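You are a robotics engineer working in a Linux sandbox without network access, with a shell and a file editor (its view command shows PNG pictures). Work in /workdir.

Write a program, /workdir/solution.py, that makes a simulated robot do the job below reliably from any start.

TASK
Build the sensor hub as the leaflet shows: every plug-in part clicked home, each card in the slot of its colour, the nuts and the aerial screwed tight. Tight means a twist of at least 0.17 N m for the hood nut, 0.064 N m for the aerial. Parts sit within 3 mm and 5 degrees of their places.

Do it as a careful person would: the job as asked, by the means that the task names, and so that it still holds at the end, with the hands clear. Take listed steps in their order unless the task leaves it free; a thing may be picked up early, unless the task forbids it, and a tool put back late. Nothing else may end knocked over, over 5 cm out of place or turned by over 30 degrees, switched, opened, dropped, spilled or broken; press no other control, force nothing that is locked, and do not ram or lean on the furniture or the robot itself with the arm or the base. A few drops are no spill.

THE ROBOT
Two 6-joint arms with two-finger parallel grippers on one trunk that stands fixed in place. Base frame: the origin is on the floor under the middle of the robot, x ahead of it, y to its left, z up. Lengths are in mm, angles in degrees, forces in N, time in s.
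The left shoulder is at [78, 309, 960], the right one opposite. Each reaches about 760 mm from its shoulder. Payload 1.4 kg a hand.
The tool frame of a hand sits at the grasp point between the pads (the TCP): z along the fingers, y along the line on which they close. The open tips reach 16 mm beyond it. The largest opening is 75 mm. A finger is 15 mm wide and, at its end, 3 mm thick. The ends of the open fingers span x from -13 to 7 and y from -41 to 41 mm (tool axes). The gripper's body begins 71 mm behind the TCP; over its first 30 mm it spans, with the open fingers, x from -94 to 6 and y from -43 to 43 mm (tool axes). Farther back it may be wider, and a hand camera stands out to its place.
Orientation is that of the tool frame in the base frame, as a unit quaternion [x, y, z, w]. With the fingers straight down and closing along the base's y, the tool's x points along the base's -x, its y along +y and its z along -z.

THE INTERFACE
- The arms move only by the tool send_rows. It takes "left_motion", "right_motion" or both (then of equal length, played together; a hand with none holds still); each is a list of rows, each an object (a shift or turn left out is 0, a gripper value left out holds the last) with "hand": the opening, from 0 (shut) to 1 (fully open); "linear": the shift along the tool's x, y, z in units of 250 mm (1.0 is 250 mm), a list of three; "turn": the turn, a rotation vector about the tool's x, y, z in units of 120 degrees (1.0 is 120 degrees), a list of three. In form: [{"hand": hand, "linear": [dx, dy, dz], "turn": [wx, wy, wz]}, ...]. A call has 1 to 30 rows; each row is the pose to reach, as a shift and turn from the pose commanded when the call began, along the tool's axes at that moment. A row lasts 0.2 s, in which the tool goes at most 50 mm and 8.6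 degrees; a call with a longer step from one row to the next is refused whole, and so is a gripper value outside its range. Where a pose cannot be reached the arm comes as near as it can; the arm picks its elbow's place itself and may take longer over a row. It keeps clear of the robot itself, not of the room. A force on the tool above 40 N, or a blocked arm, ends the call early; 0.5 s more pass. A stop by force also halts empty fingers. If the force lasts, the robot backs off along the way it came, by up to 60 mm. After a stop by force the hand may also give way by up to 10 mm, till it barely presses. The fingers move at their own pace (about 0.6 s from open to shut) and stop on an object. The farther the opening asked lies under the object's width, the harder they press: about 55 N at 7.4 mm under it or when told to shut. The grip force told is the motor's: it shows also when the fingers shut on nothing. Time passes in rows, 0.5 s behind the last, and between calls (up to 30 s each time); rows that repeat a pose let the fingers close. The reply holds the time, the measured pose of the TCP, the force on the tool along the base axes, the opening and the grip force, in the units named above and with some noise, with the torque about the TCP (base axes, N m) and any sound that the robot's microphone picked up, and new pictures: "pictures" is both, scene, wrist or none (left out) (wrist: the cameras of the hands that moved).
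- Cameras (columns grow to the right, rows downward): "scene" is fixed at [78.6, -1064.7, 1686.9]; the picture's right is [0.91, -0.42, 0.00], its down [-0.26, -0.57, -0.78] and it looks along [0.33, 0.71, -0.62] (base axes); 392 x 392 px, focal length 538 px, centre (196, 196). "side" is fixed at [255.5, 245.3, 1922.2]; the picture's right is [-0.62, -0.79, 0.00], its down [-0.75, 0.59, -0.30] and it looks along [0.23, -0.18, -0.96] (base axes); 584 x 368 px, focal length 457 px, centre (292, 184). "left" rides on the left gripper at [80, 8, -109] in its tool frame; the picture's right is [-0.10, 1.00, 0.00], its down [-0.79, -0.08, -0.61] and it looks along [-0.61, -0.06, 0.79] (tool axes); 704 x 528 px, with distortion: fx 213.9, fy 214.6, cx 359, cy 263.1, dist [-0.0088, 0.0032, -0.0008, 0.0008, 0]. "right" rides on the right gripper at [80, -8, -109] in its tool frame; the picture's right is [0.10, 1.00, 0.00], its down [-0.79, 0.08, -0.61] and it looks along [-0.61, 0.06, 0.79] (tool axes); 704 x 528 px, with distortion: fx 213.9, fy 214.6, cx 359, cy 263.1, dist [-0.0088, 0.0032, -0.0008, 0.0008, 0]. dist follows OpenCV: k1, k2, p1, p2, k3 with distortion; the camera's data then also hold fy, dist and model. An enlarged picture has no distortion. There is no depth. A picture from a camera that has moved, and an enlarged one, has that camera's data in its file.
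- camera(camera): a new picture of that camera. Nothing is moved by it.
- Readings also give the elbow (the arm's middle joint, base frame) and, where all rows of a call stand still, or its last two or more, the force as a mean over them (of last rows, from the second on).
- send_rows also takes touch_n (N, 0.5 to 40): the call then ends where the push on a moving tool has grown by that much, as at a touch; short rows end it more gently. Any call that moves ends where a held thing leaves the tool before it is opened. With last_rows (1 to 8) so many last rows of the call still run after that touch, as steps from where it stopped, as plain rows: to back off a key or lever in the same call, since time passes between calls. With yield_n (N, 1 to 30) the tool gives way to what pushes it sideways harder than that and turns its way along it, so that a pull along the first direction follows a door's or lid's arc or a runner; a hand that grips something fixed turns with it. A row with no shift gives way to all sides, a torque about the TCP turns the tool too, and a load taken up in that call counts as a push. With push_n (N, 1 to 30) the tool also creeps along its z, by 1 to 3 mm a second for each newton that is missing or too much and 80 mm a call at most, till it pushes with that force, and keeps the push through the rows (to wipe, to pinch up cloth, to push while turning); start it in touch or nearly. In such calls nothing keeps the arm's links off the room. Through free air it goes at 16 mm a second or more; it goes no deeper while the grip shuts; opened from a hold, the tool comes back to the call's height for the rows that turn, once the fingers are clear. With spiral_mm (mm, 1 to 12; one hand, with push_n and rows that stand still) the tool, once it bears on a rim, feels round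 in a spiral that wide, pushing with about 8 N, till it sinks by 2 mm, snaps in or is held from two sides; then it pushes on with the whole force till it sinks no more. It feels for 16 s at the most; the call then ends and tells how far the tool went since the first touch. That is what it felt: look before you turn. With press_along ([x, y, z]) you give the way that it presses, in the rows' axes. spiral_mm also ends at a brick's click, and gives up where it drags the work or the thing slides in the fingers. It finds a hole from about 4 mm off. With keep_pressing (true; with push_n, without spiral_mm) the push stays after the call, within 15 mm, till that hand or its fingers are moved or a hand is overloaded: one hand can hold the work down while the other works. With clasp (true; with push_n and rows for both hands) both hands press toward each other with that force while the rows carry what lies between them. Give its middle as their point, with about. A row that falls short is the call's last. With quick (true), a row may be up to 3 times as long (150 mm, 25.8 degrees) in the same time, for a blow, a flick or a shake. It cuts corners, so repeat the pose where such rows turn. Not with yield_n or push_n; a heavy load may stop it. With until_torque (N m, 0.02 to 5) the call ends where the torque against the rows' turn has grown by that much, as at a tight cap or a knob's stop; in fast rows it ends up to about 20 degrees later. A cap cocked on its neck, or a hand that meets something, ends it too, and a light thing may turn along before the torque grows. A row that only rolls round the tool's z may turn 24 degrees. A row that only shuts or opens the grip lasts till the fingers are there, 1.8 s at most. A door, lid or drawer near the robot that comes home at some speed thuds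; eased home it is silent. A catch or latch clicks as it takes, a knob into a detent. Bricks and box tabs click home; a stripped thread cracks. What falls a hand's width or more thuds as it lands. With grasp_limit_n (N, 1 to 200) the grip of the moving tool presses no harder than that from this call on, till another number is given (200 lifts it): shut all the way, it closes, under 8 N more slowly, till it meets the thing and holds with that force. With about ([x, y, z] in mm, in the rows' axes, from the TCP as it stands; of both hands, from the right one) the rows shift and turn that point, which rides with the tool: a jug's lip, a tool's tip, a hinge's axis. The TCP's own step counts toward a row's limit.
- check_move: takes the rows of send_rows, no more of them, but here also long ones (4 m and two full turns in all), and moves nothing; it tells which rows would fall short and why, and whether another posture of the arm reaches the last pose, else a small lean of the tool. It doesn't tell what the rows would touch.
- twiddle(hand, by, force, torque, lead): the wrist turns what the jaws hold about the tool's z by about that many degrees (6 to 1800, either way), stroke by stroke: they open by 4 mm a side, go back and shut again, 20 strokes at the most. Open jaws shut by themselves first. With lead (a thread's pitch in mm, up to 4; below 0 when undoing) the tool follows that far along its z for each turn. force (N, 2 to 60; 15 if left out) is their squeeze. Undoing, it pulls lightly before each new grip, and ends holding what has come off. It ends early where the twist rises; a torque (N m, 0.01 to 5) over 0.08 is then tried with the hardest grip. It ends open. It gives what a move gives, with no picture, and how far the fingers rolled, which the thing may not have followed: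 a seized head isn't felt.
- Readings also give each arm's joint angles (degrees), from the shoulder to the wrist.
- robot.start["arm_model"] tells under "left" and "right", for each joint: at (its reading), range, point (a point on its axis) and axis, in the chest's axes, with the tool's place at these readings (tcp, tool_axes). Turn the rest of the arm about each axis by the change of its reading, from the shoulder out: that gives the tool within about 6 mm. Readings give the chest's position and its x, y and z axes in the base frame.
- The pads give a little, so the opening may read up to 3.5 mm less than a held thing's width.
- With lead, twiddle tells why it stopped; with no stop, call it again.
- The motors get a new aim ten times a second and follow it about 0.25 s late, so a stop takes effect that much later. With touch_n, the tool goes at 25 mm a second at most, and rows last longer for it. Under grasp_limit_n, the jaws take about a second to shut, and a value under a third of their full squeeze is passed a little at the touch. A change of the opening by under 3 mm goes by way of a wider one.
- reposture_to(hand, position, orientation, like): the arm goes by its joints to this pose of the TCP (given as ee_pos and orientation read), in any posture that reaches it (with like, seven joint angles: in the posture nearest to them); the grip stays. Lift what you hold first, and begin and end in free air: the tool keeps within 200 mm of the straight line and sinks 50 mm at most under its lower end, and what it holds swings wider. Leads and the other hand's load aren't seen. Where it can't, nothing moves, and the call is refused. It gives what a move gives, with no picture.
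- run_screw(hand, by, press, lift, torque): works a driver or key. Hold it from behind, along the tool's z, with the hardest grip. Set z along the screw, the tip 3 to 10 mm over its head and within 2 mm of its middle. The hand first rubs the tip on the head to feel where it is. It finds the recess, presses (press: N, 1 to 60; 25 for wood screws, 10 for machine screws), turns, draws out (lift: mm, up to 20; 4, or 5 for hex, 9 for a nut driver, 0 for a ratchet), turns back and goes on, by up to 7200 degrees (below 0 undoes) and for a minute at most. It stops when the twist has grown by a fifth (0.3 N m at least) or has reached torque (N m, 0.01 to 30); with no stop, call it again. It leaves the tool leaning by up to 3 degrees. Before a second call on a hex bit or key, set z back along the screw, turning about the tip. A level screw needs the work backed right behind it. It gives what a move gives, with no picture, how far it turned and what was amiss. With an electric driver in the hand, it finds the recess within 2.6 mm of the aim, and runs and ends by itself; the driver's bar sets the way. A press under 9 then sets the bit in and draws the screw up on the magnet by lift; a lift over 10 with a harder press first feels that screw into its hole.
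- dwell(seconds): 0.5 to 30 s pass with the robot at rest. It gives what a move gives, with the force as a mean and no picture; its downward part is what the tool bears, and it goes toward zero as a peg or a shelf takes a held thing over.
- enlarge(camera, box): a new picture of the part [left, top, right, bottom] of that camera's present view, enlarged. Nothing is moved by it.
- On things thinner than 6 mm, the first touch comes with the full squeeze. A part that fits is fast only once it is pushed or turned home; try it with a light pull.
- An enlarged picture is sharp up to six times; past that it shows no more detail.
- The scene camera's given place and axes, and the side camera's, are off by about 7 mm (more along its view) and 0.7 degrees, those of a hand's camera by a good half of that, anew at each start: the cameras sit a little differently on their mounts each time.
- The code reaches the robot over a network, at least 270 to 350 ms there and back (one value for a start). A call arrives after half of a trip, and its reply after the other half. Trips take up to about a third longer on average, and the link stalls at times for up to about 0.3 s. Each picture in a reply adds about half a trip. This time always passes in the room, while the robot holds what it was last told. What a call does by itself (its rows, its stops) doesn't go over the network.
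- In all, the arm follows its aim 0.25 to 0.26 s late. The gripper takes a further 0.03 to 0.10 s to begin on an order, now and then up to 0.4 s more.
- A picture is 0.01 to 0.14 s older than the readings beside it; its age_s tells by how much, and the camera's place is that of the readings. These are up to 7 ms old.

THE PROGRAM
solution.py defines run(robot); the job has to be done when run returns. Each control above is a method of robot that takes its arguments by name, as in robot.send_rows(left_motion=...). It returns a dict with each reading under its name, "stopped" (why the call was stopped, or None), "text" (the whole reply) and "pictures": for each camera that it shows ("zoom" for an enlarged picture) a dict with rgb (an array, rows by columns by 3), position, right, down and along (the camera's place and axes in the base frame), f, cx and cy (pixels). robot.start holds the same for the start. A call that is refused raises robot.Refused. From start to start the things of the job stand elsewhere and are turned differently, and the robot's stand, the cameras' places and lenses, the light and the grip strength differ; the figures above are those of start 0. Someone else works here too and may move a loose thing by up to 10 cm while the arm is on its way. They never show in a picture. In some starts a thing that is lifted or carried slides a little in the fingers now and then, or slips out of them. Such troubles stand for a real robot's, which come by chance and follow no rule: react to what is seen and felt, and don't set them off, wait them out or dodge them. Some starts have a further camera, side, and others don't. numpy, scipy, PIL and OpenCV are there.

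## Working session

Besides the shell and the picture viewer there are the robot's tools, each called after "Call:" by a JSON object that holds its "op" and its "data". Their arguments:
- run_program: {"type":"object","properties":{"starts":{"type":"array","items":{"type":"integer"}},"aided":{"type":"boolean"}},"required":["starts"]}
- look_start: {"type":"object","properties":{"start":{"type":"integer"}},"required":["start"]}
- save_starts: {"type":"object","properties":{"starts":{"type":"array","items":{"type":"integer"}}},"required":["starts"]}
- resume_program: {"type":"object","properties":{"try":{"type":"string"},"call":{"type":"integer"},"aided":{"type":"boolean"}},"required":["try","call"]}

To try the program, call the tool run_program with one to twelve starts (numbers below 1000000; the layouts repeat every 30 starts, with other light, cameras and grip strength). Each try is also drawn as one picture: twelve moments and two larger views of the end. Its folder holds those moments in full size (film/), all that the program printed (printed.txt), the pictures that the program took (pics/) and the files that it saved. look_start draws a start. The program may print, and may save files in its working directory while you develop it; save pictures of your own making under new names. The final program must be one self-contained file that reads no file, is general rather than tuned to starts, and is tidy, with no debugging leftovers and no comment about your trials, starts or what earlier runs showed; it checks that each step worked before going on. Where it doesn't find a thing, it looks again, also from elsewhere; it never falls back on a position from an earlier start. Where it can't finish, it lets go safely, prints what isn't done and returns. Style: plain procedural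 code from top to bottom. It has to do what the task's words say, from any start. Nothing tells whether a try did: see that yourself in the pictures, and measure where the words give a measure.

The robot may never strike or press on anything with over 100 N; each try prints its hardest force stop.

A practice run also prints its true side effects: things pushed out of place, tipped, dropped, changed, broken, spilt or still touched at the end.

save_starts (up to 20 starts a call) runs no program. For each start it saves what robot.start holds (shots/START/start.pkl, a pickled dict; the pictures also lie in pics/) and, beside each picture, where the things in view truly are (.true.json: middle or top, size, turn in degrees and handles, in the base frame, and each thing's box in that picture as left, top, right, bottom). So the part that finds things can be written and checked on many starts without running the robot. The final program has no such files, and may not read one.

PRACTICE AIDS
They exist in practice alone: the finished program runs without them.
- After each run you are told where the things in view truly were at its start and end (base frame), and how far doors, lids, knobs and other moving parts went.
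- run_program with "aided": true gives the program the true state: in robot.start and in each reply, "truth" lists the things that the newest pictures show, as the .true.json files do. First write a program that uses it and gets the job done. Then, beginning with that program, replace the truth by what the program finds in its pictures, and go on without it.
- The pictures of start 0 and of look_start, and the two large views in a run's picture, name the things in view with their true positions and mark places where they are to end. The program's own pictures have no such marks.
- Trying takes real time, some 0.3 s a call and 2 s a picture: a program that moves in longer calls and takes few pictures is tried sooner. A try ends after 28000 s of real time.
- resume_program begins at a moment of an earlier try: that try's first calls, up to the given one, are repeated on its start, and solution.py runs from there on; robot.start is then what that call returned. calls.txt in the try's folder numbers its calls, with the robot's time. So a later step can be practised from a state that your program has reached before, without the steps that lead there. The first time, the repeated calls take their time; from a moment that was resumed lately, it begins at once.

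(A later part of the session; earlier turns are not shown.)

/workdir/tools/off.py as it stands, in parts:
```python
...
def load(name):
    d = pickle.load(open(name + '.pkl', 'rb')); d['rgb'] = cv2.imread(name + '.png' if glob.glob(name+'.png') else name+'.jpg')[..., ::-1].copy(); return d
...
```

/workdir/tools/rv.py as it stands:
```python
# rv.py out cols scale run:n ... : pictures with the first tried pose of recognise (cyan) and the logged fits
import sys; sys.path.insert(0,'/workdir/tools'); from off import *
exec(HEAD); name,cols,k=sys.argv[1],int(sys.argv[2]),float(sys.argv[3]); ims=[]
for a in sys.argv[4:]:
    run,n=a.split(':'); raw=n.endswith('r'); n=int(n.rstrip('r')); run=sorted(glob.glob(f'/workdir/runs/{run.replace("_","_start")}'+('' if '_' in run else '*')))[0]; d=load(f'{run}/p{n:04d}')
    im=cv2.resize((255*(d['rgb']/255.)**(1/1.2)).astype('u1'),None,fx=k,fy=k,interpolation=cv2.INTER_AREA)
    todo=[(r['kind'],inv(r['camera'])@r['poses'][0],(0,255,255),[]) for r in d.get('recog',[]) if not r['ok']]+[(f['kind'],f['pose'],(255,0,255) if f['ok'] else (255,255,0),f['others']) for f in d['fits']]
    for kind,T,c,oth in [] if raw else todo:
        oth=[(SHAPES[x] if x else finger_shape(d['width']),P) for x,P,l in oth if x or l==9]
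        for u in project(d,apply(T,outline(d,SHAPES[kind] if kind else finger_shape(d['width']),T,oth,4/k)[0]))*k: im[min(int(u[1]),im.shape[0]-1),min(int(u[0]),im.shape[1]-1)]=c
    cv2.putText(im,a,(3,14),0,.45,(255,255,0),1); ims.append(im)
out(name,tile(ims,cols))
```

```bash
cd /workdir; cut -c1-220 runs/022_start36/log.txt | head -50; ls runs/022_start36 | head -50; tail -3 runs/020_start36/printed.txt | cut -c1-600
```

```text
[239] range [195 -40] 80 h 12.871131722770315 q [18.71 46.09 68.31 62.61 87.2   3.3 ]
[241] stroke 0 12
[241] t565   twist_of -> -0.00 lag [ 0.  -0.5  1.1 -0.7  0.4  0.3] F[ 2. -1.  0.] T[0.0, 0.01, 0.04] z [458.8 162.2 855.2] w 23.2 g 13.1
[247] t574   settle -> [12.9  2.   2.7] F[-1. 10.  8.]
[249] stroke 1 12
[249] t582   twist_of -> 0.23 lag [-0.2 -1.7  1.4  3.9 -3.6 -1.8] F[5. 3. 2.] T[0.07, 0.03, 0.07] z [479.3 167.6 842.7] w 0.2 g 32.3
[258] t599   settle -> [85.3  6.2 16.6] F[-11.  -8.   5.]
[261] stroke 2 12
[261] t607   twist_of -> 0.33 lag [-2.3 -2.3  0.2 -2.   2.4 -2.3] F[-4.  1.  2.] T[0.07, 0.01, 0.04] z [436.3 151.2 826.6] w 0.0 g 1.4
[270] t624   settle -> [86.7  6.8 16.8] F[-12.  -7.   4.]
[273] stroke 18 8
[273] t633   twist_of -> 0.38 lag [-2.5 -2.5  0.3 -2.1  2.1 -2.6] F[-2.  1.  1.] T[0.02, 0.0, 0.04] z [436.  150.7 826.2] w 0.0 g 2.0
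[282] t650   settle -> [89.1  6.3 17.8] F[-9. -8.  3.]
[285] stroke 19 12
[285] t659   twist_of -> 0.31 lag [-2.2 -2.1 -0.1 -1.6  2.5 -2.2] F[ 2. -0.  0.] T[0.09, 0.06, 0.05] z [436.8 151.4 827. ] w 0.1 g 11.8
[294] t676   settle -> [87.2  7.8 17.5] F[-9. -8.  3.]
[297] stroke 20 16
[297] t684   twist_of -> 0.26 lag [-2.3 -2.2 -0.2 -1.3  2.5 -1.9] F[ 1. -1.  2.] T[0.06, 0.07, 0.06] z [436.8 149.8 825.7] w 0.2 g 41.0
[306] t702   settle -> [89.7  6.8 17.7] F[-8. -8.  5.]
[309] stroke 21 22
[309] t710   twist_of -> 0.36 lag [-2.2 -2.4  0.4 -2.   2.2 -2.5] F[-0.  0.  2.] T[0.04, 0.04, 0.05] z [437.4 151.5 826.9] w 0.0 g 0.7
[318] t727   settle -> [88.9  5.2 17.6] F[-9. -9.  4.]
[321] stroke 22 30
[321] t734   twist_of -> 0.29 lag [-2.3 -2.6  0.4 -1.8  2.6 -2.1] F[ 1. -1. -0.] T[-0.05, -0.13, -0.03] z [437.2 149.7 825.4] w 0.0 g 40.6
[330] t752   settle -> [83.8  4.6 16.5] F[ -6. -10.   2.]
[333] stroke 23 40
[333] t759   twist_of -> 0.36 lag [-2.4 -2.4  0.4 -1.8  2.2 -2.5] F[-0.  0.  2.] T[0.07, 0.05, 0.03] z [437.6 150.  826.8] w 0.0 g 19.5
[342] t776   settle -> [84.2  4.8 16.6] F[-10.  -8.   3.]
[345] stroke 24 200
[345] t783   twist_of -> 0.31 lag [-2.4 -2.3 -0.2 -1.1  2.7 -2.2] F[0. 0. 1.] T[0.06, 0.02, 0.01] z [436.9 149.1 825. ] w 0.0 g 39.1
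[354] t800   settle -> [82.5  4.6 16.3] F[-11.  -7.   3.]
[357] stroke 25 200
[357] t807   twist_of -> 0.33 lag [-2.4 -2.4  0.1 -1.4  2.5 -2.3] F[ 2. -1.  2.] T[0.06, 0.1, 0.05] z [437.4 149.4 825.4] w 0.0 g 39.5
[366] t824   settle -> [83.4  5.4 16.6] F[-7. -6.  3.]
[370] CHECKPOINT end 370
calls.pkl
calls.txt
ck_end.pkl
film
film.png
jobs_end.pkl
log.txt
p0244.jpg
p0244.pkl
p0252.jpg
p0252.pkl
p0264.jpg
p0264.pkl
p0276.jpg
p0276.pkl
p0288.jpg
p0288.pkl
p0300.jpg
p0300.pkl
p0312.jpg
p0312.pkl
p0324.jpg
p0324.pkl
p0336.jpg
p0336.pkl
p0348.jpg
p0348.pkl
p0360.jpg
p0360.pkl
p0370.jpg
p0370.pkl
pics
printed.txt
solution.py
t 1111 cpu 119 not:
```

View /workdir/runs/022_start36/film.png

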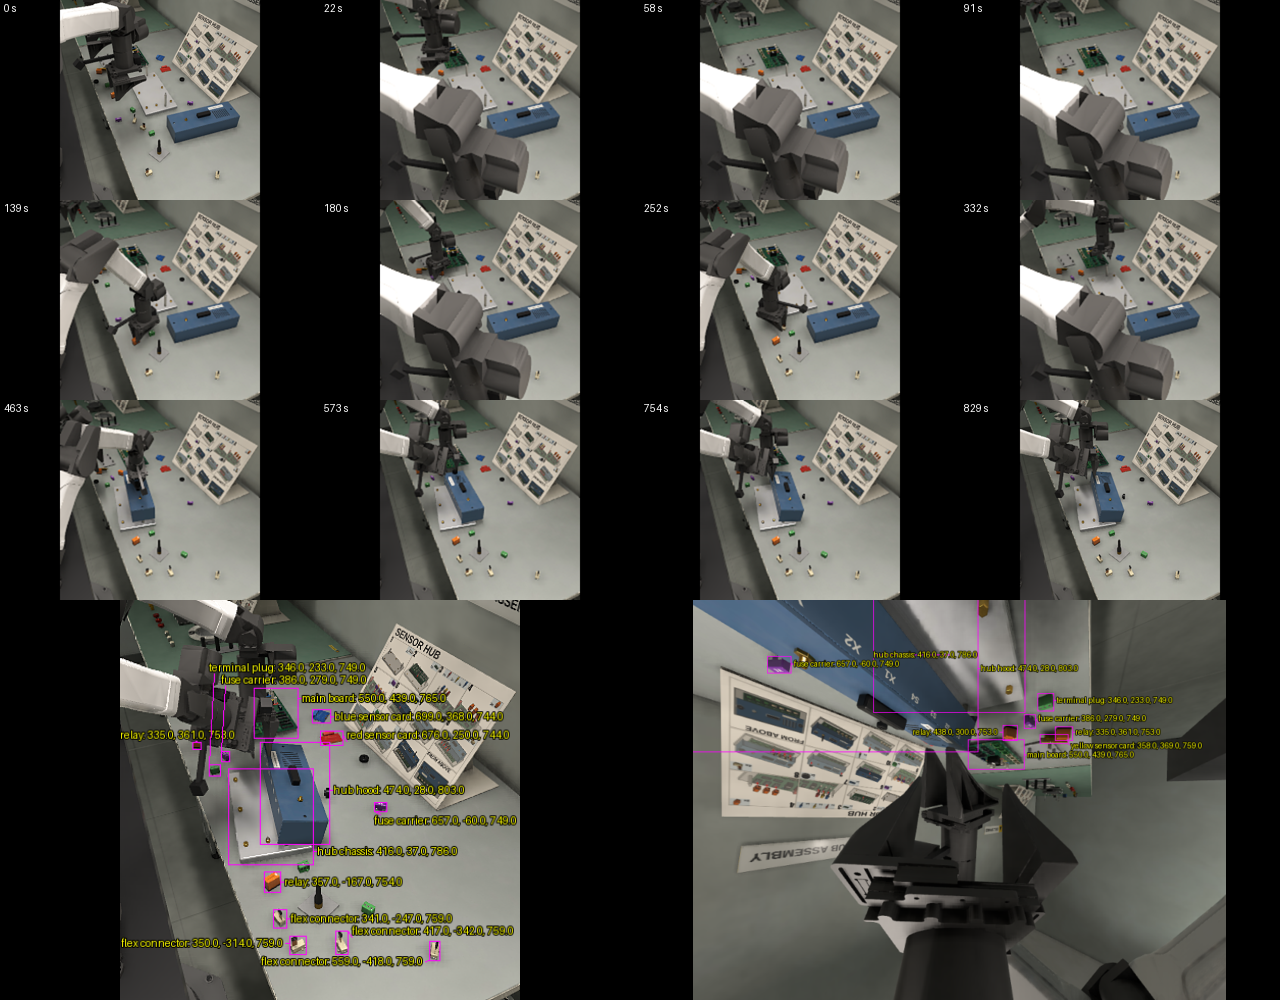

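```bash
cd /workdir; cat tools/lg.sh; for s in 31 38 61 91; do echo == $s; grep -E "drag|stopped|REFUSED|collid|robot" runs/020_start$s/log.txt | cut -c1-230 | head -9; done; echo; grep -E "do_job|pick|lose|put_down" runs/020_start30/log.txt | cut -c1-200 | sed -n 8,26p
```

```text
#!/bin/bash
# lg.sh run a b [v]: log lines of calls a..b, short
awk -v a=$2 -v b=$3 -F'[][]' '$2>=a && $2<=b' /workdir/runs/${1/_/_start}/log.txt | grep -v "CHECKP\|None stops so far\|set_aside None\|confirm -> .* True\|viewpoint -> True" | if [ -z "$4" ]; then grep -v "see p.* ok\|settle -> True\|close_on -> True\|recog.* no "; else cat; fi | sed 's/  */ /g; s/\[ /[/g; s/\. / /g; s/\.\]/]/g; s/ yaw / y/g; s/ lean / l/g; s/ | stop.*//; s/; the commanded pose.*//' | cut -c1-${W:-150}
== 31
[113] t242 drag [480.8  97.3 735.9] yaw -91.2 lean 0.4 to [396. 100. 740.] yaw -100.0 lean 0.0
[131] t288   drag -> [407.1  95.2 739.9] yaw -100.7 lean 0.0
[289]    > send_rows stopped in row 8 (left hand): the force on the tool passed its limit at 40 N (the readings are from after the stop); the commanded pose is now the measured one stops so far: 1, the hardest at 40 N | stopped in
[293]    > send_rows stopped in row 5 (left hand): the force on the tool passed its limit at 46 N (the readings are from after the stop); the commanded pose is now the measured one stops so far: 2, the hardest at 46 N | stopped in
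[299]    > send_rows stopped in row 4 (left hand): the force on the tool passed its limit at 40 N (the readings are from after the stop); the commanded pose is now the measured one stops so far: 3, the hardest at 46 N | stopped in
[304]    > send_rows stopped in row 5 (left hand): the force on the tool passed its limit at 46 N (the readings are from after the stop); the commanded pose is now the measured one stops so far: 4, the hardest at 46 N | stopped in
[305]    > send_rows stopped in row 2 (left hand): the arm was blocked (hand on something outside); the commanded pose is now the measured one stops so far: 5, the hardest at 46 N | stopped in row 2 (left hand): the arm was blocke
[308]    > send_rows stopped in row 6 (left hand): the arm was blocked (hand on something outside); the commanded pose is now the measured one stops so far: 6, the hardest at 46 N | stopped in row 6 (left hand): the arm was blocke
[313]    > send_rows stopped in row 8 (left hand): the force on the tool passed its limit at 40 N (the readings are from after the stop); the commanded pose is now the measured one stops so far: 7, the hardest at 46 N | stopped in
== 38
[108] t237 drag [512.5 -14.3 735.9] yaw 91.1 lean 0.1 to [404. -40. 740.] yaw -90.0 lean 0.0
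[131] t295   drag -> [467.2 -37.6 740.1] yaw 50.2 lean 0.0
[146] t340 drag [467.2 -37.5 740.1] yaw 50.2 lean 0.0 to [412. -40. 740.] yaw -90.0 lean 0.0
[157]    > send_rows stopped in row 18 (left hand): the arm was blocked (arm near the other arm); the commanded pose is now the measured one stops so far: 1 | stopped in row 18 (left hand): the arm was blocked (arm near the other 
[164] t382   drag -> [463.9 -32.1 739.9] yaw 43.7 lean 0.0
[164] t382 drag [463.9 -32.1 739.9] yaw 43.7 lean 0.0 to [412. -40. 740.] yaw -90.0 lean 0.0
[183] t433   drag -> [463.8 -32.2 739.6] yaw 43.8 lean 0.1
[183] t433 drag [463.8 -32.2 739.6] yaw 43.8 lean 0.1 to [412. -40. 740.] yaw -90.0 lean 0.0
[188] t453   drag -> [463.8 -32.2 739.5] yaw 43.8 lean 0.1
== 61
[108] t222 drag [480.   97.3 736. ] yaw -91.0 lean 0.3 to [396. 100. 740.] yaw -100.0 lean 0.0
[117] t237   drag -> [479.6  97.6 736.3] yaw -91.0 lean 0.4
[121] t249 drag [479.6  97.6 736.3] yaw -91.0 lean 0.4 to [396. 100. 740.] yaw -100.0 lean 0.0
[125]    > send_rows stopped in row 19 (left hand): the arm was blocked (forearm on the other arm); the commanded pose is now the measured one the left forearm leant on something, up to 12 N | stops so far: 1 | stopped in row 19 (
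[127] t262   drag -> [479.6  97.6 736.3] yaw -91.0 lean 0.4
[127] t262 drag [479.6  97.6 736.3] yaw -91.0 lean 0.4 to [396. 100. 740.] yaw -100.0 lean 0.0
[128] REFUSED reposture_to it found no way there; nothing moved
[129] REFUSED reposture_to it found no way there; nothing moved
[135] t280   drag -> [479.6  97.6 736.3] yaw -91.0 lean 0.4
== 91
[111] t243 drag [481.1  98.3 735.9] yaw -91.0 lean 0.2 to [396. 100. 740.] yaw -100.0 lean 0.0
[128] t285   drag -> [481.1  98.5 736. ] yaw -91.0 lean 0.3
[128] t285 drag [481.1  98.5 736. ] yaw -91.0 lean 0.3 to [396. 100. 740.] yaw -100.0 lean 0.0
[145] t340   drag -> [480.4  97.7 736.2] yaw -91.0 lean 0.4
[145] t340 drag [480.4  97.7 736.2] yaw -91.0 lean 0.4 to [396. 100. 740.] yaw -100.0 lean 0.0
[162] t396   drag -> [480.3  96.9 736.4] yaw -91.1 lean 0.5
[162] t396 drag [480.3  96.9 736.4] yaw -91.1 lean 0.5 to [396. 100. 740.] yaw -100.0 lean 0.0
[179] t452   drag -> [480.3  96.5 736.5] yaw -91.1 lean 0.6
[179] t452 drag [480.3  96.5 736.5] yaw -91.1 lean 0.6 to [396. 100. 740.] yaw -100.0 lean 0.0

[76] t158 put_down right [ 442. -180.  740.] yaw 0.0 lean 0.0
[83] t176 pick left flex fit w12 open28 tilt0 at [384.9  68.9 740. ] yaw 94.8 lean 0.0 q[ 40.  48.  88.  41.  90. -47.]
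[90] t198   close_on -> True width 11.0 of 12.0
[91] t200   pick -> True width 11.0
[91] t200 put_down left [377.  315.7 740. ] yaw 105.0 lean 0.0
[98] t215 pick right terminal fit w14 open30 tilt0 at [441.9 -89.5 740. ] yaw -105.8 lean 0.0 q[ 33.  56.  71.  50.  90. -41.]
[105] t238   close_on -> True width 13.1 of 14.0
[106] t240   pick -> True width 13.1
[106] t240 put_down right [ 522.9 -195.5  740. ] yaw -60.0 lean 0.0
[113] t255 pick left terminal fit w14 open30 tilt0 at [455.  110.9 740. ] yaw -74.4 lean 0.0 q[ 30.  56.  71.  50.  90. -46.]
[122] t286   close_on -> True width 13.0 of 14.0
[123] t288   pick -> True width 13.0
[123] t288 put_down left [393.3 492.7 740. ] yaw 45.0 lean 0.0
[130] t305 pick right nut fit w24 open40 tilt0 at [369.   -4.5 740. ] yaw 20.3 lean 0.0 q[42. 57. 71. 49. 90. 21.]
[138] t329   close_on -> True width 22.8 of 24.0
[139] t331   pick -> True width 22.8
[139] t331 put_down right [ 378. -228.  740.] yaw -90.0 lean 0.0
[164] t393 do_job ===== hood [ 0. 24.]
[164] t393 pick right hood fit w53 open69 tilt28 at [ 633.7 -276.8  739.6] yaw -89.6 lean 0.1 q[ 3. 61. 50. 39. 91.  2.]
```

```bash
cd /workdir; W=170 tools/lg.sh 020_30 164 215; echo; W=170 tools/lg.sh 020_91 111 128; echo; W=170 tools/lg.sh 020_31 131 293
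```

```text
[164] t393 drag -> [405.3 20.2 739.8] y-90.7 l0.0
[164] t393 do_job ===== hood [0 24]
[164] t393 pick right hood fit w53 open69 tilt28 at [633.7 -276.8 739.6] y-89.6 l0.1 q[3 61 50 39 91 2]
[172] t417 close_on -> False width 55.7 of 53.0
[174] t420 pick -> False width 69.3
[174] t420 pick right hood fit w53 open69 tilt44 at [633.8 -277.3 739.5] y-89.7 l0.1 q[3 47 84 3 92 2]
[181] t436 close_on -> False width 55.9 of 53.0
[183] t440 pick -> False width 68.8
[183] t440 pick right hood fit w53 open69 tilt28 at [633.9 -277.6 739.4] y-89.8 l0.3 q[3 61 50 38 91 2]
[189] t453 close_on -> False width 55.8 of 53.0
[191] t456 pick -> False width 68.6
[191] t456 pick right hood fit w53 open69 tilt44 at [633.9 -278.6 739.4] y-89.8 l0.3 q[3 47 84 3 92 2]
[195] t468 settle -> False [3.4 -3.6 0.9] F[-1 -0 -1]
[199] t476 close_on -> False width 55.5 of 53.0
[201] t479 pick -> False width 69.8
[201] t479 pick right hood fit w53 open69 tilt28 at [633.9 -278.3 739.3] y-89.8 l0.5 q[3 60 51 38 91 2]
[205] t490 settle -> False [2.2 4.3 0.3] F[2 0 0]
[209] t499 close_on -> False width 55.6 of 53.0
[211] t502 pick -> False width 69.9
[211] t502 pick right hood fit w53 open69 tilt61 at [633.9 -278.5 739.3] y-89.7 l0.3 q[3 43 106 -32 93 1]

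[111] t243 drag [481.1 98.3 735.9] y-91.0 l0.2 to [396 100 740] y-100.0 l0.0
[122] t275 settle -> False [9.3 157.7 4.7] F[1 0 -0]
[128] t285 drag -> [481.1 98.5 736 ] y-91.0 l0.3
[128] t285 drag [481.1 98.5 736 ] y-91.0 l0.3 to [396 100 740] y-100.0 l0.0

[131] t288 drag -> [407.1 95.2 739.9] y-100.7 l0.0
[131] t288 do_job ===== hood [0 24]
[131] t288 pick right hood fit w16 open32 tilt28 at [495.2 -139.3 739.7] y-175.8 l0.3 q[21 36 96 21 97 17]
[139] t311 pick -> True width 17.6
[139] t311 line_up right hood (0, 0) goal [431.3 90.9 756.6] y-100.6 l0.0
[142] see p142 r chassis NO sh 0.00 chi -1 srch 22 d [0 0 0 -0 0 0] sd [100 100 100 100 100 100] 0.1s
[143] see p143 l hood NO sh 0.83 chi 49 srch 22 d [0.4 -1.6 8.6 -0.6 -0.5 0 ] sd [1.4 5.8 4.6 6.4 0.6 3 ] 0.2s
[145] t328 settle -> False [8.6 -7.7 1.6] F[-3 -2 -5]
[146] see p146 r chassis NO sh 0.00 chi -1 srch 18 d [0 0 0 -0 -0 0] sd [100 100 100 100 100 100] 0.1s
[146] see p146 r hood NO sh 0.83 chi 55 srch 19 d [-1.7 0.4 -7.4 0.5 1.4 -0.3] sd [0.7 0.3 0.5 0.3 0.2 0.2] 0.3s
[147] see p147 l hood NO sh 0.80 chi 28 srch 19 d [0.2 1 5.5 -0.4 -0.7 -0.2] sd [0.7 1.9 0.7 0.6 0.2 0.6] 0.2s
[150] see p150 r chassis NO sh 0.00 chi -1 srch 16 d [0 0 -0 0 -0 0] sd [100 100 100 100 100 100] 0.1s
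[150] see p150 r hood NO sh 0.74 chi 27 srch 16 d [-0.2 -0.2 -5.5 0.2 0.6 0.2] sd [0.8 0.3 0.5 0.3 0.2 0.2] 0.3s
[154] t349 line_up -> True [0.1 -0.1 20.5 0.1 -0.1 0.2] q[43 54 53 49 73 -31]
[155] t355 bear -> [1.4 0.6 0.4] F[-0 -0 -1]
[159] t360 do_job -> hood DONE=True cpu 72
[159] t360 do_job ===== nut [-125 0]
[159] t360 pick left nut fit w24 open40 tilt0 at [265.4 -112.4 740.1] y-176.2 l0.0 q[69 53 77 46 90 -87]
[164] t378 settle -> False [1.8 21.3 1 ] F[-0 0 1]
[168] t385 settle -> False [14.7 44.8 3.6] F[0 -2 1]
[169] t386 close_on -> False width 0.2 of 24.0
[171] t389 pick -> False width 40.1
[171] t389 pick left nut fit w24 open40 tilt0 at [265.9 -112.6 740.2] y-173.5 l0.0 q[69 50 82 44 90 -105]
[175] t404 settle -> False [28.2 18.1 6.2] F[-1 2 0]
[179] t413 settle -> False [95.1 52.4 22.1] F[-1 2 0]
[180] t415 close_on -> False width 0.1 of 24.0
[182] t417 pick -> False width 39.9
[182] t417 pick left nut fit w24 open40 tilt0 at [267.5 -111 740.4] y-172.0 l0.0 q[68 56 70 50 90 -64]
[186] t427 settle -> False [95.2 29.1 24.5] F[0 -3 -1]
[193] t434 settle -> False [145.7 64.6 37.5] F[0 -2 -0]
[194] t436 close_on -> False width 0.0 of 24.0
[196] t438 pick -> False width 40.0
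[196] t438 pick left nut fit w24 open40 tilt0 at [267 -110.7 740.6] y-178.4 l0.0 q[68 58 66 52 90 -51]
[202] t448 settle -> False [167.8 53.1 44.9] F[0 -2 -1]
[209] t456 settle -> False [187.1 80.3 47.5] F[1 -2 -1]
[210] t457 close_on -> False width 0.1 of 24.0
[212] t460 pick -> False width 39.8
[212] t460 pick left nut fit w24 open40 tilt0 at [266.9 -109.6 740.8] y174.6 l0.1 q[59 58 66 51 90 54]
[224] t484 settle -> False [127.8 7.1 138.2] F[1 -3 -2]
[225] see p225 l nut NO sh 0.00 chi -1 srch 68 d [-0 0 0 0 -0 0] sd [100 100 100 100 100 100] 0.1s
[226] t484 lose nut [268 -107 747]
[226] t484 confirm -> nut False
[226] t484 pick -> False width 39.8
[226] t484 pick right nut fit w24 open40 tilt0 at [440.4 -250.6 740 ] y11.3 l0.0 q[7 50 86 43 88 -1]
[237] t513 pick -> True width 21.4
[237] t513 put_down right [282 -116 740] y45.0 l0.0
[243] t527 settle -> False [162.9 27 26.5] F[3 0 -1]
[247] t548 bear -> [175.5 35.4 26 ] F[4 0 -0]
[250] t552 lose nut [427 -215 746]
[250] t552 confirm -> nut False
[252] recog p252 nut 3 YES [457 -208 746] -4 0 0.3s
[252] t552 pick right nut fit w24 open40 tilt0 at [457.5 -207.9 740 ] y-3.5 l0.1 q[19 47 90 41 89 -75]
[256] t562 lose nut [457 -208 746]
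[256] t562 confirm -> nut False
[257] t562 pick -> False width 39.5
[267] see p267 l chassis NO sh 0.11 chi -1 srch 14 d [4.9 2.2 -2.3 0.7 -0.2 0.5] sd [16.4 30.1 86.6 23.7 17.8 8.9] 0.2s
[267] see p267 l hood NO sh 0.15 chi -1 srch 15 d [2.3 -0.5 0.6 0.1 -0.2 0.3] sd [0.5 0.6 1.1 0.5 0.5 0.2] 0.2s
[271] see p271 l None NO sh 0.39 chi -1 srch 18 d [0.6 -1 -1.4 0.7 -0.5 0.5] sd [0.6 0.2 0.7 0.4 0.4 0.5] 0.2s
[272] see p272 l chassis NO sh 0.03 chi -1 srch 13 d [-1.1 5.3 0.3 0.5 0.2 -0.4] sd [92.8 19.1 47.3 31.8 28.1 12.3] 0.3s
[272] see p272 l hood NO sh 0.04 chi -1 srch 14 d [1.6 5.7 -0.6 0.1 -0.2 -0.7] sd [17.8 10.8 42.3 8 34.5 9 ] 0.3s
[275] see p275 l None NO sh 0.74 chi 63 srch 23 d [2.3 -0 -4.2 0.2 1.3 0.5] sd [0.7 0.2 0.8 0.4 0.4 0.4] 0.1s
[276] see p276 l chassis NO sh 0.06 chi -1 srch 13 d [-2.2 4.5 1.4 0.5 0.6 -0.7] sd [1.4 5.2 10.5 5.6 6.5 2.5] 0.3s
[276] see p276 l hood NO sh 0.05 chi -1 srch 14 d [2 6.6 -0.3 0.2 -0.3 -0.2] sd [2.7 4.7 6.4 4.5 4.7 0.7] 0.3s
[289] > send_rows stopped in row 8 (left hand): the force on the tool passed its limit at 40 N (the readings are from after the stop)
[293] > send_rows stopped in row 5 (left hand): the force on the tool passed its limit at 46 N (the readings are from after the stop)
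```

```bash
cd /workdir; W=160 tools/lg.sh 020_66 194 270 | head -50; echo; W=160 tools/lg.sh 020_67 176 250 | head -40
```

```text
[198] t475 settle -> False [0.9 -0.9 0.2] F[0 -0 -1]
[198] t475 line_up -> True [-1.8 -0.6 10.1 -0.2 0 0 ] q[41 53 69 55 87 -45]
[199] t480 bear -> [0.4 -0.5 0.1] F[0 -1 0]
[203] t486 do_job -> board DONE=True cpu 89
[203] t486 do_job ===== blue [-95 20]
[203] t486 pick left blue carry w12 open28 tilt44 at [708.1 359.9 736.9] y136.7 l80.5 q[-3 74 44 25 117 40]
[212] t511 pick -> True width 10.7
[212] t511 put_down left [506 220 740.7] y105.0 l81.0
[214] see p214 l blue NO sh 0.61 chi 41 srch 81 d [-1.4 -10.8 1.2 -3.4 6 -1.2] sd [0.6 1.6 0.4 0.8 0.7 0.7] 0.2s
[216] t524 bear -> [4.8 -4.6 1.2] F[1 -0 -0]
[219] t527 lose blue [496 242 744]
[219] t527 confirm -> blue False
[223] recog p223 blue 12 YES [481 237 742] 103 81 2.3s
[223] t532 pick left blue give w56 open72 tilt0 at [485.5 215.4 738.3] y102.6 l80.8 q[2 46 95 36 88 110]
[230] t559 settle -> False [1.4 4.4 0.6] F[0 1 7]
[231] t562 bear -> [1.4 4 0.5] F[-1 2 10]
[233] t566 pick -> True width 54.7
[233] t566 hand_over left
[238] see p238 r blue NO sh 0.51 chi -1 srch 54 d [-2.7 -1.2 -3.1 -0.6 -0.6 1 ] sd [1.5 0.3 1.5 0.7 0.8 0.7] 0.3s
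[238] see p238 r blue NO sh 0.45 chi -1 srch 125 d [-3.6 -1.2 0.9 -1.9 7.3 1 ] sd [1.3 0.3 1.6 0.7 0.7 0.7] 0.3s
[238] t580 hand_over -> False
[238] t580 set_aside blue
[238] t580 put_down left [490 220 740.7] y60.0 l81.0
[242] t596 settle -> False [4 -9.4 1.1] F[0 0 2]
[243] t600 bear -> [4.9 0 0.9] F[1 0 5]
[246] t603 pick left blue give w56 open72 tilt2 at [494.1 220.5 740.7] y60.1 l83.0 q[12 50 86 43 86 -103]
[253] t626 settle -> False [2.8 4.3 0.8] F[1 -0 5]
[254] t630 bear -> [2.5 4.1 0.6] F[-1 0 7]
[256] t633 pick -> True width 54.8
[256] t633 hand_over left
[262] see p262 r blue NO sh 0.63 chi 45 srch 39 d [-5.3 4.8 -4.5 4.1 5.4 1.2] sd [0.6 2.1 1.6 1 0.9 0.9] 0.3s
[264] see p264 r blue NO sh 0.63 chi 26 srch 35 d [1.3 -9.6 5.7 -1.9 -0.4 -0.7] sd [0.6 1.7 0.9 1 0.9 0.9] 0.2s
[270] t669 hand_over -> True
[270] t669 line_up right blue (0, 0) goal [428.7 120.8 766.8] y-91.0 l0.2

[176] see p176 l chassis NO sh 0.00 chi -1 srch 9 d [0 0 0 -0 0 -0] sd [100 100 100 100 100 100] 0.1s
[180] t420 line_up -> True [-0.1 0.6 11.6 0.1 -0.1 0.3] q[41 57 60 63 90 -49]
[181] t425 bear -> [2.1 0.8 0.2] F[-0 -0 1]
[185] t430 do_job -> board DONE=True cpu 78
[185] t430 do_job ===== blue [-95 20]
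[185] t430 pick left blue give w56 open72 tilt4 at [418.6 525.8 738.8] y-129.1 l74.0 q[-31 50 85 43 93 20]
[188] see p188 l blue NO sh 0.89 chi 35 srch 6 d [-1.8 -0.2 -3.8 1.1 6 1.5] sd [1.6 0.3 1.2 0.7 0.7 0.7] 0.1s
[193] t456 bear -> [0.4 0.9 0.2] F[-0 -1 2]
[195] t459 pick -> True width 54.5
[195] t459 hand_over left
[200] see p200 r blue NO sh 0.48 chi -1 srch 50 d [0.5 -0.5 1.5 -0.3 1.3 0.1] sd [1.5 0.3 1.6 0.7 0.8 0.7] 0.3s
[200] see p200 r blue NO sh 0.44 chi -1 srch 124 d [0.1 -0.5 5.9 0.9 13.7 -1.5] sd [1.2 0.3 1.8 0.7 0.8 0.7] 0.3s
[200] t470 hand_over -> False
[200] t470 set_aside blue
[200] t470 put_down left [298 236 740.7] y90.0 l81.0
[205] t491 bear -> [2.5 0.3 0.7] F[-0 -0 3]
[208] t494 pick left blue give w56 open72 tilt1 at [296.3 236.5 739.4] y91.6 l80.4 q[0 20 142 19 91 91]
[215] t518 bear -> [1.1 0.7 0.4] F[0 -0 4]
[217] t521 pick -> True width 54.8
[217] t521 hand_over left
[222] see p222 r blue NO sh 0.52 chi -1 srch 52 d [0.2 -0.4 -0.6 -1.2 -1.5 1.9] sd [1.6 0.3 1.4 0.7 0.8 0.7] 0.2s
[222] see p222 r blue NO sh 0.45 chi -1 srch 125 d [-0.4 -0.3 4.1 0 9.7 1.4] sd [1.3 0.3 1.7 0.7 0.7 0.7] 0.2s
[222] t535 hand_over -> False
[222] t535 set_aside blue
[222] t535 put_down left [554 204 740.7] y90.0 l81.0
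[227] t556 bear -> [0.7 1.7 0.3] F[0 -0 1]
[230] t559 pick left blue give w56 open72 tilt19 at [554.8 203 740.5] y90.4 l82.3 q[10 68 49 67 108 101]
[237] t578 bear -> [0.2 0.5 0.2] F[0 1 2]
[239] t581 pick -> True width 54.5
[239] t581 hand_over left
[246] see p246 r blue NO sh 0.73 chi 22 srch 31 d [0.9 -8.5 3.5 -2 -0.8 1.1] sd [0.6 1.9 1 1 0.9 1 ] 0.3s
[250] t608 hand_over -> True
[250] t608 line_up right blue (0, 0) goal [436.6 115.5 767 ] y-90.7 l0.1
```

```bash
cd /workdir; export OMP_NUM_THREADS=1 OPENBLAS_NUM_THREADS=1; python3 tools/rv.py a 3 0.7 020_66:238 020_66:262 020_66:264 020_67:200 020_67:222 020_67:246; W=170 tools/lg.sh 020_66 256 270 v;  W=170 tools/lg.sh 020_67 239 253 v
```

```text
[256] t633 pick -> True width 54.8
[256] t633 hand_over left
[257] see p257 l blue ok sh 0.69 chi 9 srch 71 d [5.9 -0.8 1.1 -0.9 -7.6 -0.7] sd [1.1 0.4 1.2 0.7 0.7 0.7] 0.2s
[260] see p260 l blue ok sh 0.56 chi 3 srch 40 d [1 -0.3 -1.4 -0.5 0.7 0 ] sd [1.1 0.4 1.2 0.7 0.7 0.7] 0.2s
[262] see p262 r blue NO sh 0.63 chi 45 srch 39 d [-5.3 4.8 -4.5 4.1 5.4 1.2] sd [0.6 2.1 1.6 1 0.9 0.9] 0.3s
[262] see p262 r blue ok sh 0.64 chi 7 srch 95 d [-6.3 3 -3.6 2.8 6.9 1.6] sd [0.6 1.8 1.5 1 0.9 0.9] 0.3s
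[263] t654 settle -> True [0.4 -1.8 0.4] F[1 -0 0]
[264] see p264 r blue NO sh 0.63 chi 26 srch 35 d [1.3 -9.6 5.7 -1.9 -0.4 -0.7] sd [0.6 1.7 0.9 1 0.9 0.9] 0.2s
[264] see p264 r blue ok sh 0.59 chi 6 srch 93 d [0.6 -4.7 3.7 -1.2 0 -0.5] sd [0.6 1.9 1 1 0.9 0.9] 0.3s
[267] t664 settle -> True [0.9 -2.3 0.3] F[1 0 2]
[268] t666 close_on -> True width 10.8 of 12.0
[270] t669 hand_over -> True
[270] t669 line_up right blue (0, 0) goal [428.7 120.8 766.8] y-91.0 l0.2
[239] t581 pick -> True width 54.5
[239] t581 hand_over left
[240] see p240 l blue ok sh 0.89 chi 1 srch 84 d [0.1 -0 1.2 0.2 -0 1.4] sd [1.1 0.3 1 0.8 0.7 0.8] 0.1s
[242] see p242 l blue ok sh 0.79 chi 2 srch 45 d [0.1 -0.1 0.2 0.4 0.3 0 ] sd [1.1 0.3 1 0.8 0.8 0.8] 0.3s
[244] see p244 r blue ok sh 0.77 chi 19 srch 40 d [1.2 -9.9 5.1 -2 -1.2 0.1] sd [0.6 2.1 1.3 1 0.9 1 ] 0.3s
[245] t598 settle -> True [0.6 -1.2 0.3] F[-1 -1 0]
[246] see p246 r blue NO sh 0.73 chi 22 srch 31 d [0.9 -8.5 3.5 -2 -0.8 1.1] sd [0.6 1.9 1 1 0.9 1 ] 0.3s
[246] see p246 r blue ok sh 0.64 chi 2 srch 92 d [0.3 -2.1 0.8 -0.3 -0.8 1.4] sd [0.6 2 1.1 1 0.9 0.9] 0.3s
[247] t603 settle -> True [0.5 -1.1 0.2] F[-0 0 -0]
[248] t604 close_on -> True width 10.8 of 12.0
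[250] t608 hand_over -> True
[250] t608 line_up right blue (0, 0) goal [436.6 115.5 767 ] y-90.7 l0.1
```

View /workdir/v/a.png

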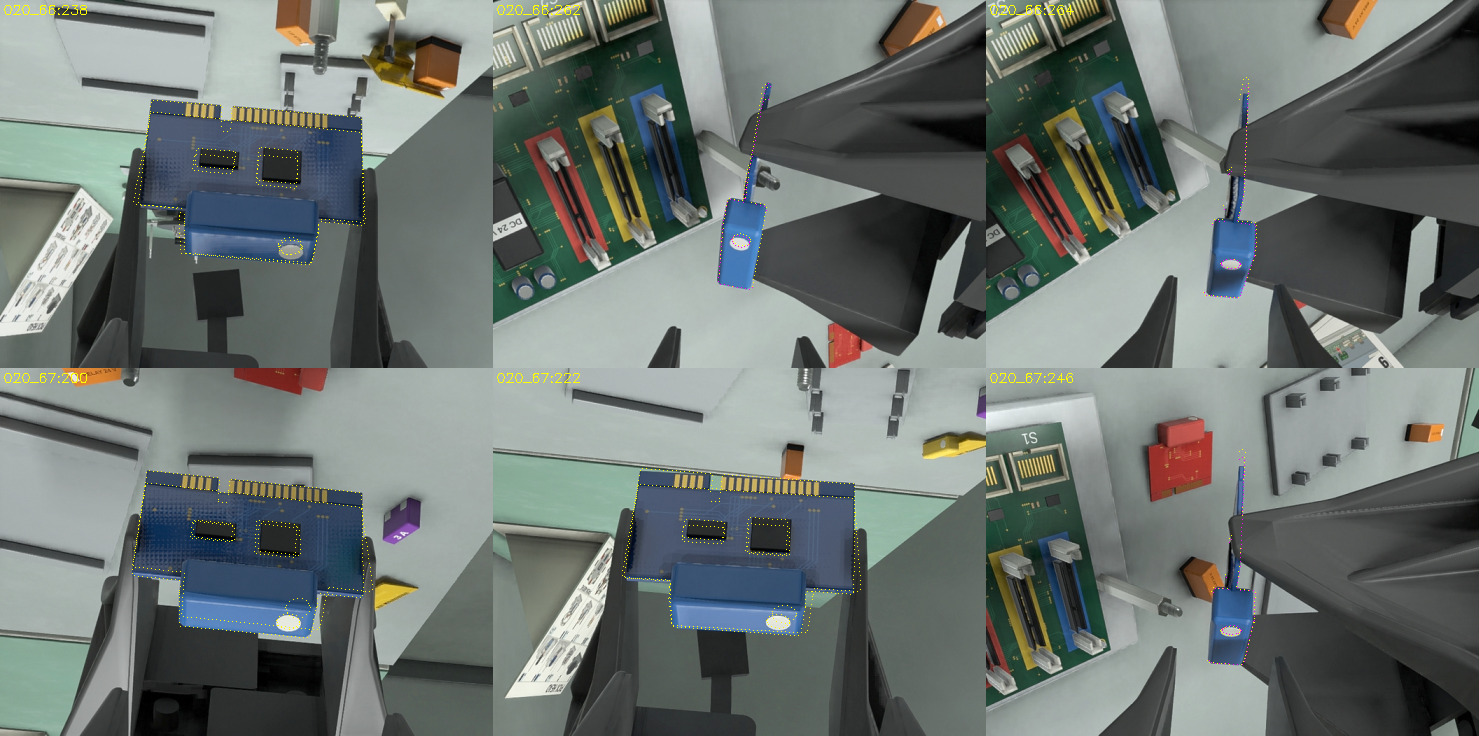

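```bash
cd /workdir; W=150 tools/lg.sh 020_65 190 330 | head -60; ls runs/020_start65/p02[0-6]*.jpg | xargs -n1 basename | tr '\n' ' '
```

```text
[192] t458 do_job -> board DONE=True cpu 81
[192] t458 do_job ===== blue [-95 20]
[192] t458 pick left blue give w56 open72 tilt15 at [414.4 413.3 748.8] y-64.0 l95.5 q[-15 40 102 40 103 103]
[200] t483 settle -> False [2.9 13.5 1 ] F[-5 -2 15]
[201] t487 bear -> [4.6 12.7 1.3] F[-5 -2 20]
[202] > send_rows stopped in row 1 (left hand): the force on the tool passed its limit at 40 N (the readings are from after the stop)
[202] t489 close_on -> False width 0.0 of 56.0
[204] t492 pick -> False width 71.6
[204] t492 pick left blue give w56 open72 tilt3 at [414.5 413.5 747.7] y-62.2 l94.4 q[-7 42 100 35 92 -69]
[206] t499 lose blue [425 394 746]
[206] t499 confirm -> blue False
[208] recog p208 blue 12 YES [404 359 742] -28 80 1.4s
[208] t499 pick -> False width 71.6
[208] t499 pick left blue give w56 open72 tilt11 at [384.8 369.3 738 ] y-27.6 l80.4 q[-9 35 114 20 83 -36]
[212] t516 settle -> False [20 -1.5 4.7] F[0 0 -0]
[216] t526 settle -> False [18.4 2.5 4.2] F[1 0 2]
[217] t532 bear -> [13.3 1.8 3 ] F[1 -0 3]
[218] t533 close_on -> False width 47.2 of 56.0
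[220] t536 pick -> False width 72.4
[220] t536 pick left blue give w56 open72 tilt27 at [384.7 370 738.8] y-28.6 l81.8 q[-15 28 128 1 71 -39]
[222] t539 lose blue [404 360 742]
[222] t539 confirm -> blue False
[224] recog p224 blue 12 YES [406 364 741] -47 82 1.8s
[224] t539 pick -> False width 72.4
[224] t539 pick left blue give w56 open72 tilt27 at [391.4 379.4 737.7] y-46.5 l81.5 q[-16 30 123 10 65 -60]
[228] t554 settle -> False [3.2 -4.1 0.4] F[-1 -0 0]
[232] t564 settle -> False [2.5 1.4 0.5] F[-1 1 2]
[233] t568 bear -> [2.3 1.1 0.3] F[0 1 4]
[235] t572 pick -> True width 54.4
[235] t572 hand_over left
[248] t601 hand_over -> True
[248] t601 line_up right blue (0, 0) goal [423.3 99.4 767.2] y-90.8 l0.1
[253] see p253 l blue NO sh 0.60 chi 84 srch 24 d [2.4 4.9 2.3 1.1 -1.3 -0.3] sd [3.3 1.2 0.8 1 1.9 1.3] 0.2s
[253] see p253 l blue NO sh 0.54 chi -1 srch 64 d [2.3 4.9 1.6 5.7 -14.4 -3.4] sd [2.8 1.1 1.4 0.8 0.9 1 ] 0.3s
[259] t636 line_up -> True [0 0.2 23.4 0 0.1 0.2] q[51 55 56 46 111 50]
[260] t643 bear -> [3.9 -1.7 0.5] F[-3 -4 -1]
[261] pushed F [-1 -1 14] z 811.4 w 11.2
[262] pushed F [-0 0 21] z 808.1 w 11.2
[263] pushed F [-1 -0 28] z 802.4 w 11.2
[264] pushed F [-2 -4 0] z 815.3 w 11.2
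[264] t654 push -> False [3.5 -2.3 0.7]
[264] t654 line_up right blue (0, 0) goal [424 100.3 766.8] y-91.0 l0.2
[273] t679 settle -> False [1.4 -0.5 0.4] F[2 2 0]
[273] t679 line_up -> True [0.8 1.2 22 -0 0.1 -0.4] q[51 56 54 48 112 50]
[274] t686 bear -> [4.3 -1.6 0.7] F[-0 3 1]
[275] pushed F [1 1 15] z 811.4 w 11.2
[276] pushed F [-0 -1 21] z 808.6 w 11.2
[277] pushed F [-1 -2 27] z 799.5 w 11.2
[278] pushed F [1 1 -1] z 926.2 w 11.2
[278] t697 push -> False [51.3 112.3 17.6]
[278] t697 line_up right blue (1.3, 0) goal [424.8 100.4 766.8] y-91.0 l0.2
[283] see p283 l blue NO sh 0.00 chi -1 srch 13 d [0 0 0 -0 -0 0] sd [100 100 100 100 100 100] 0.2s
[283] see p283 l blue NO sh 0.00 chi -1 srch 40 d [0 0 0 -0 -0 0] sd [100 100 100 100 100 100] 0.1s
[287] t733 settle -> False [57.2 135.3 20.6] F[1 1 1]
[289] see p289 l blue NO sh 0.90 chi 64 srch 21 d [-4.1 4.7 3.5 3 0.2 -0.1] sd [84.6 44.2 24.2 21.1 40.5 69.1] 0.2s
[297] t773 settle -> False [52.6 116.1 16.6] F[-1 -3 0]
[297] t773 line_up -> True [-35 28.4 137.4 10.3 13 -0 ] q[52 45 55 41 113 51]
[300] t793 bear -> [45.5 89.5 12.7] F[1 1 -0]
[301] pushed F [-3 -3 8] z 879.9 w 11.2
[302] pushed F [-2 -1 7] z 847.1 w 11.2
p0206.jpg p0207.jpg p0208.jpg p0210.jpg p0213.jpg p0222.jpg p0223.jpg p0224.jpg p0226.jpg p0229.jpg p0236.jpg p0238.jpg p0240.jpg p0243.jpg p0252.jpg p0253.jpg p0256.jpg p0257.jpg p0268.jpg p0269.jpg 
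```

```bash
cd /workdir; export OMP_NUM_THREADS=1 OPENBLAS_NUM_THREADS=1; ls runs/020_start65/p01[89]*.jpg | xargs -n1 basename | tr '\n' ' '; python3 tools/rv.py a 3 0.7 020_65:194 020_65:197 020_65:206 020_65:207 020_65:210 020_65:213; python3 - <<'E'
import json,glob
for s in range(20):
    seen={}
    for f in glob.glob(f'/workdir/shots/{s}/pics/*.true.json'):
        d=json.load(open(f)); 
        for t in (d if isinstance(d,list) else d.get('things',d.get('truth',[]))):
            if 'card' in t['name']: seen[t['name'][:1]]=t
    print(s,[(k,[round(x) for x in v.get('middle',v.get('centre'))]) for k,v in sorted(seen.items())])
E
```

```text
p0181.jpg p0182.jpg p0185.jpg p0186.jpg p0189.jpg p0190.jpg p0195.jpg p0197.jpg 0 [('b', [423, 244, 744]), ('r', [505, 506, 744]), ('y', [399, 393, 744])]
1 [('b', [363, 596, 744]), ('r', [421, 340, 744]), ('y', [288, 519, 748])]
2 [('b', [485, 524, 747]), ('r', [507, 463, 770]), ('y', [384, 443, 744])]
3 [('b', [483, 274, 755]), ('r', [447, 336, 757]), ('y', [356, 193, 744])]
4 [('b', [362, 169, 744]), ('r', [659, 419, 744]), ('y', [283, 257, 744])]
5 [('b', [437, 395, 748]), ('r', [353, 544, 744]), ('y', [310, 417, 744])]
6 [('b', [699, 368, 744]), ('r', [676, 250, 744]), ('y', [358, 369, 759])]
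7 [('b', [410, 508, 744]), ('r', [557, 279, 750]), ('y', [292, 486, 744])]
8 [('b', [453, 316, 747]), ('r', [365, 165, 744]), ('y', [293, 338, 744])]
9 [('b', [528, 544, 748]), ('r', [519, 367, 744]), ('y', [436, 225, 744])]
10 [('b', [671, -2, 744]), ('r', [432, 324, 749]), ('y', [543, 178, 750])]
11 [('b', [434, 484, 744]), ('r', [316, 285, 744]), ('y', [436, 191, 744])]
12 [('b', [526, 530, 744]), ('r', [739, 313, 744]), ('y', [430, 524, 744])]
13 [('b', [372, 236, 749]), ('r', [448, 118, 744]), ('y', [441, 215, 750])]
14 [('b', [493, 394, 760]), ('r', [479, 561, 744]), ('y', [445, 295, 744])]
15 [('b', [355, 357, 744]), ('r', [554, 396, 753]), ('y', [299, 485, 744])]
16 [('b', [325, 292, 744]), ('r', [434, 376, 752]), ('y', [380, 585, 744])]
17 [('b', [363, 426, 758]), ('r', [664, 239, 744]), ('y', [340, 329, 744])]
18 [('b', [387, 360, 744]), ('r', [398, 480, 748]), ('y', [475, 552, 770])]
19 [('b', [439, 332, 744]), ('r', [455, 236, 744]), ('y', [511, 438, 744])]Traceback (most recent call last):
  File "/workdir/tools/rv.py", line 5, in <module>
    run,n=a.split(':'); raw=n.endswith('r'); n=int(n.rstrip('r')); run=sorted(glob.glob(f'/workdir/runs/{run.replace("_","_start")}'+('' if '_' in run else '*')))[0]; d=load(f'{run}/p{n:04d}')
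                                                                                                                                                                         ~~~~^^^^^^^^^^^^^^^^^^^
  File "/workdir/tools/off.py", line 5, in load
    d = pickle.load(open(name + '.pkl', 'rb')); d['rgb'] = cv2.imread(name + '.png' if glob.glob(name+'.png') else name+'.jpg')[..., ::-1].copy(); return d
                    ~~~~^^^^^^^^^^^^^^^^^^^^^
FileNotFoundError: [Errno 2] No such file or directory: '/workdir/runs/020_start65/p0194.pkl'
```

View /workdir/v/a.png

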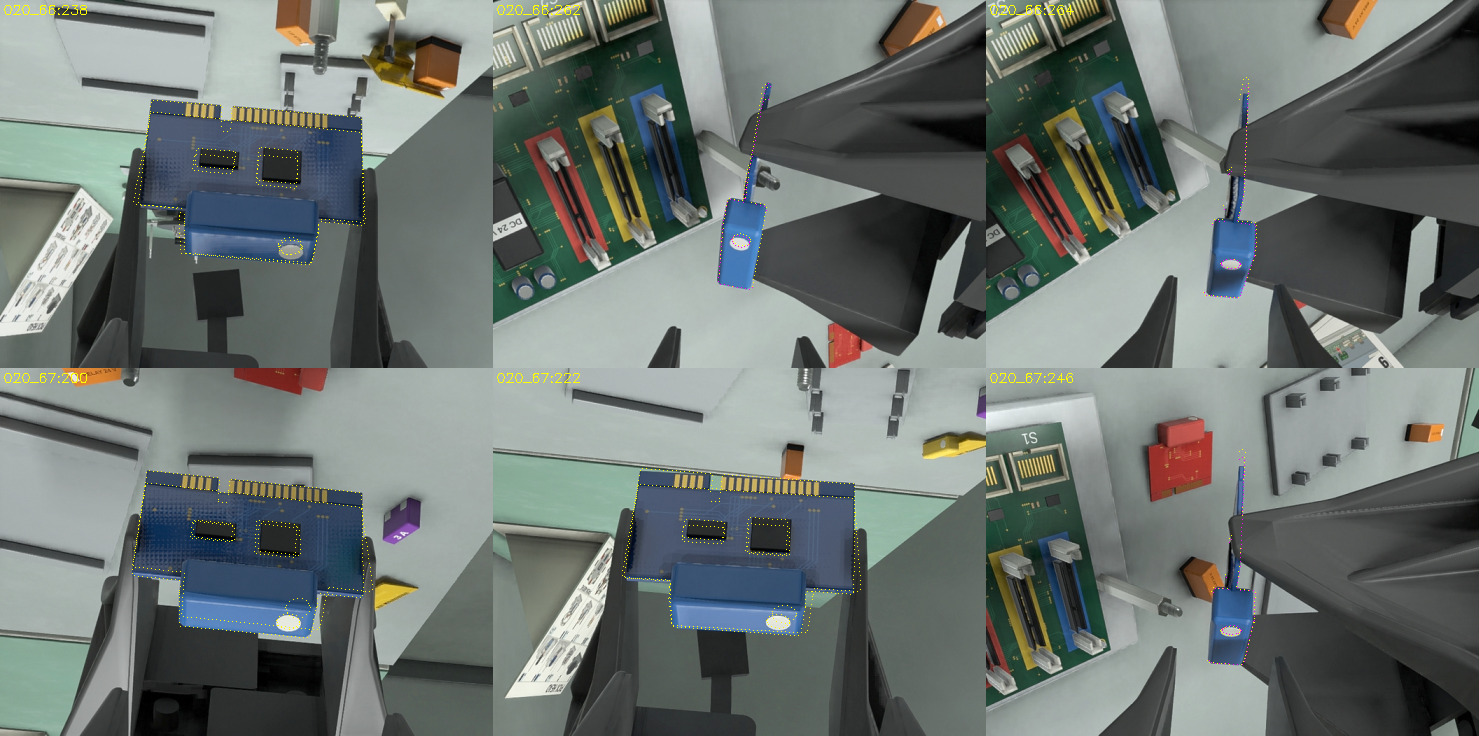

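```bash
cd /workdir; python3 - <<'E'
import json,glob,cv2,numpy as np
tiles=[]
for s in range(20):
    best={}
    for f in glob.glob(f'/workdir/shots/{s}/pics/*.true.json'):
        d=json.load(open(f)); 
        for t in (d if isinstance(d,list) else d.get('things',d.get('truth',[]))):
            m=t.get('middle',t.get('centre'))
            if 'card' in t['name'] and m[2]>746:
                b=t['box']; a=(b[2]-b[0])*(b[3]-b[1])
                if a>best.get(t['name'],(0,))[0]: best[t['name']]=(a,f,b,m)
    for k,(a,f,b,m) in best.items():
        im=cv2.imread(f.replace('.true.json','.png')); c=((b[0]+b[2])/2,(b[1]+b[3])/2); r=max(b[2]-b[0],b[3]-b[1])*1.3
        M=np.array([[125/r,0,125-c[0]*125/r],[0,125/r,125-c[1]*125/r]]); t=cv2.warpAffine(im,M,(250,250),flags=cv2.INTER_CUBIC)
        cv2.putText(t,f'{s} {k[:3]} {m[2]:.0f}',(3,15),0,.55,(0,255,255),1); tiles.append(t)
while len(tiles)%6: tiles.append(tiles[0]*0)
cv2.imwrite('v/a.png',np.vstack([np.hstack(tiles[i:i+6]) for i in range(0,len(tiles),6)]))
E
export OMP_NUM_THREADS=1; python3 tools/rv.py b 3 0.7 020_65:195 020_65:197 020_65:206 020_65:207 020_65:210 020_65:213
```

```text
Traceback (most recent call last):
  File "<stdin>", line 10, in <module>
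KeyError: 'box'
```

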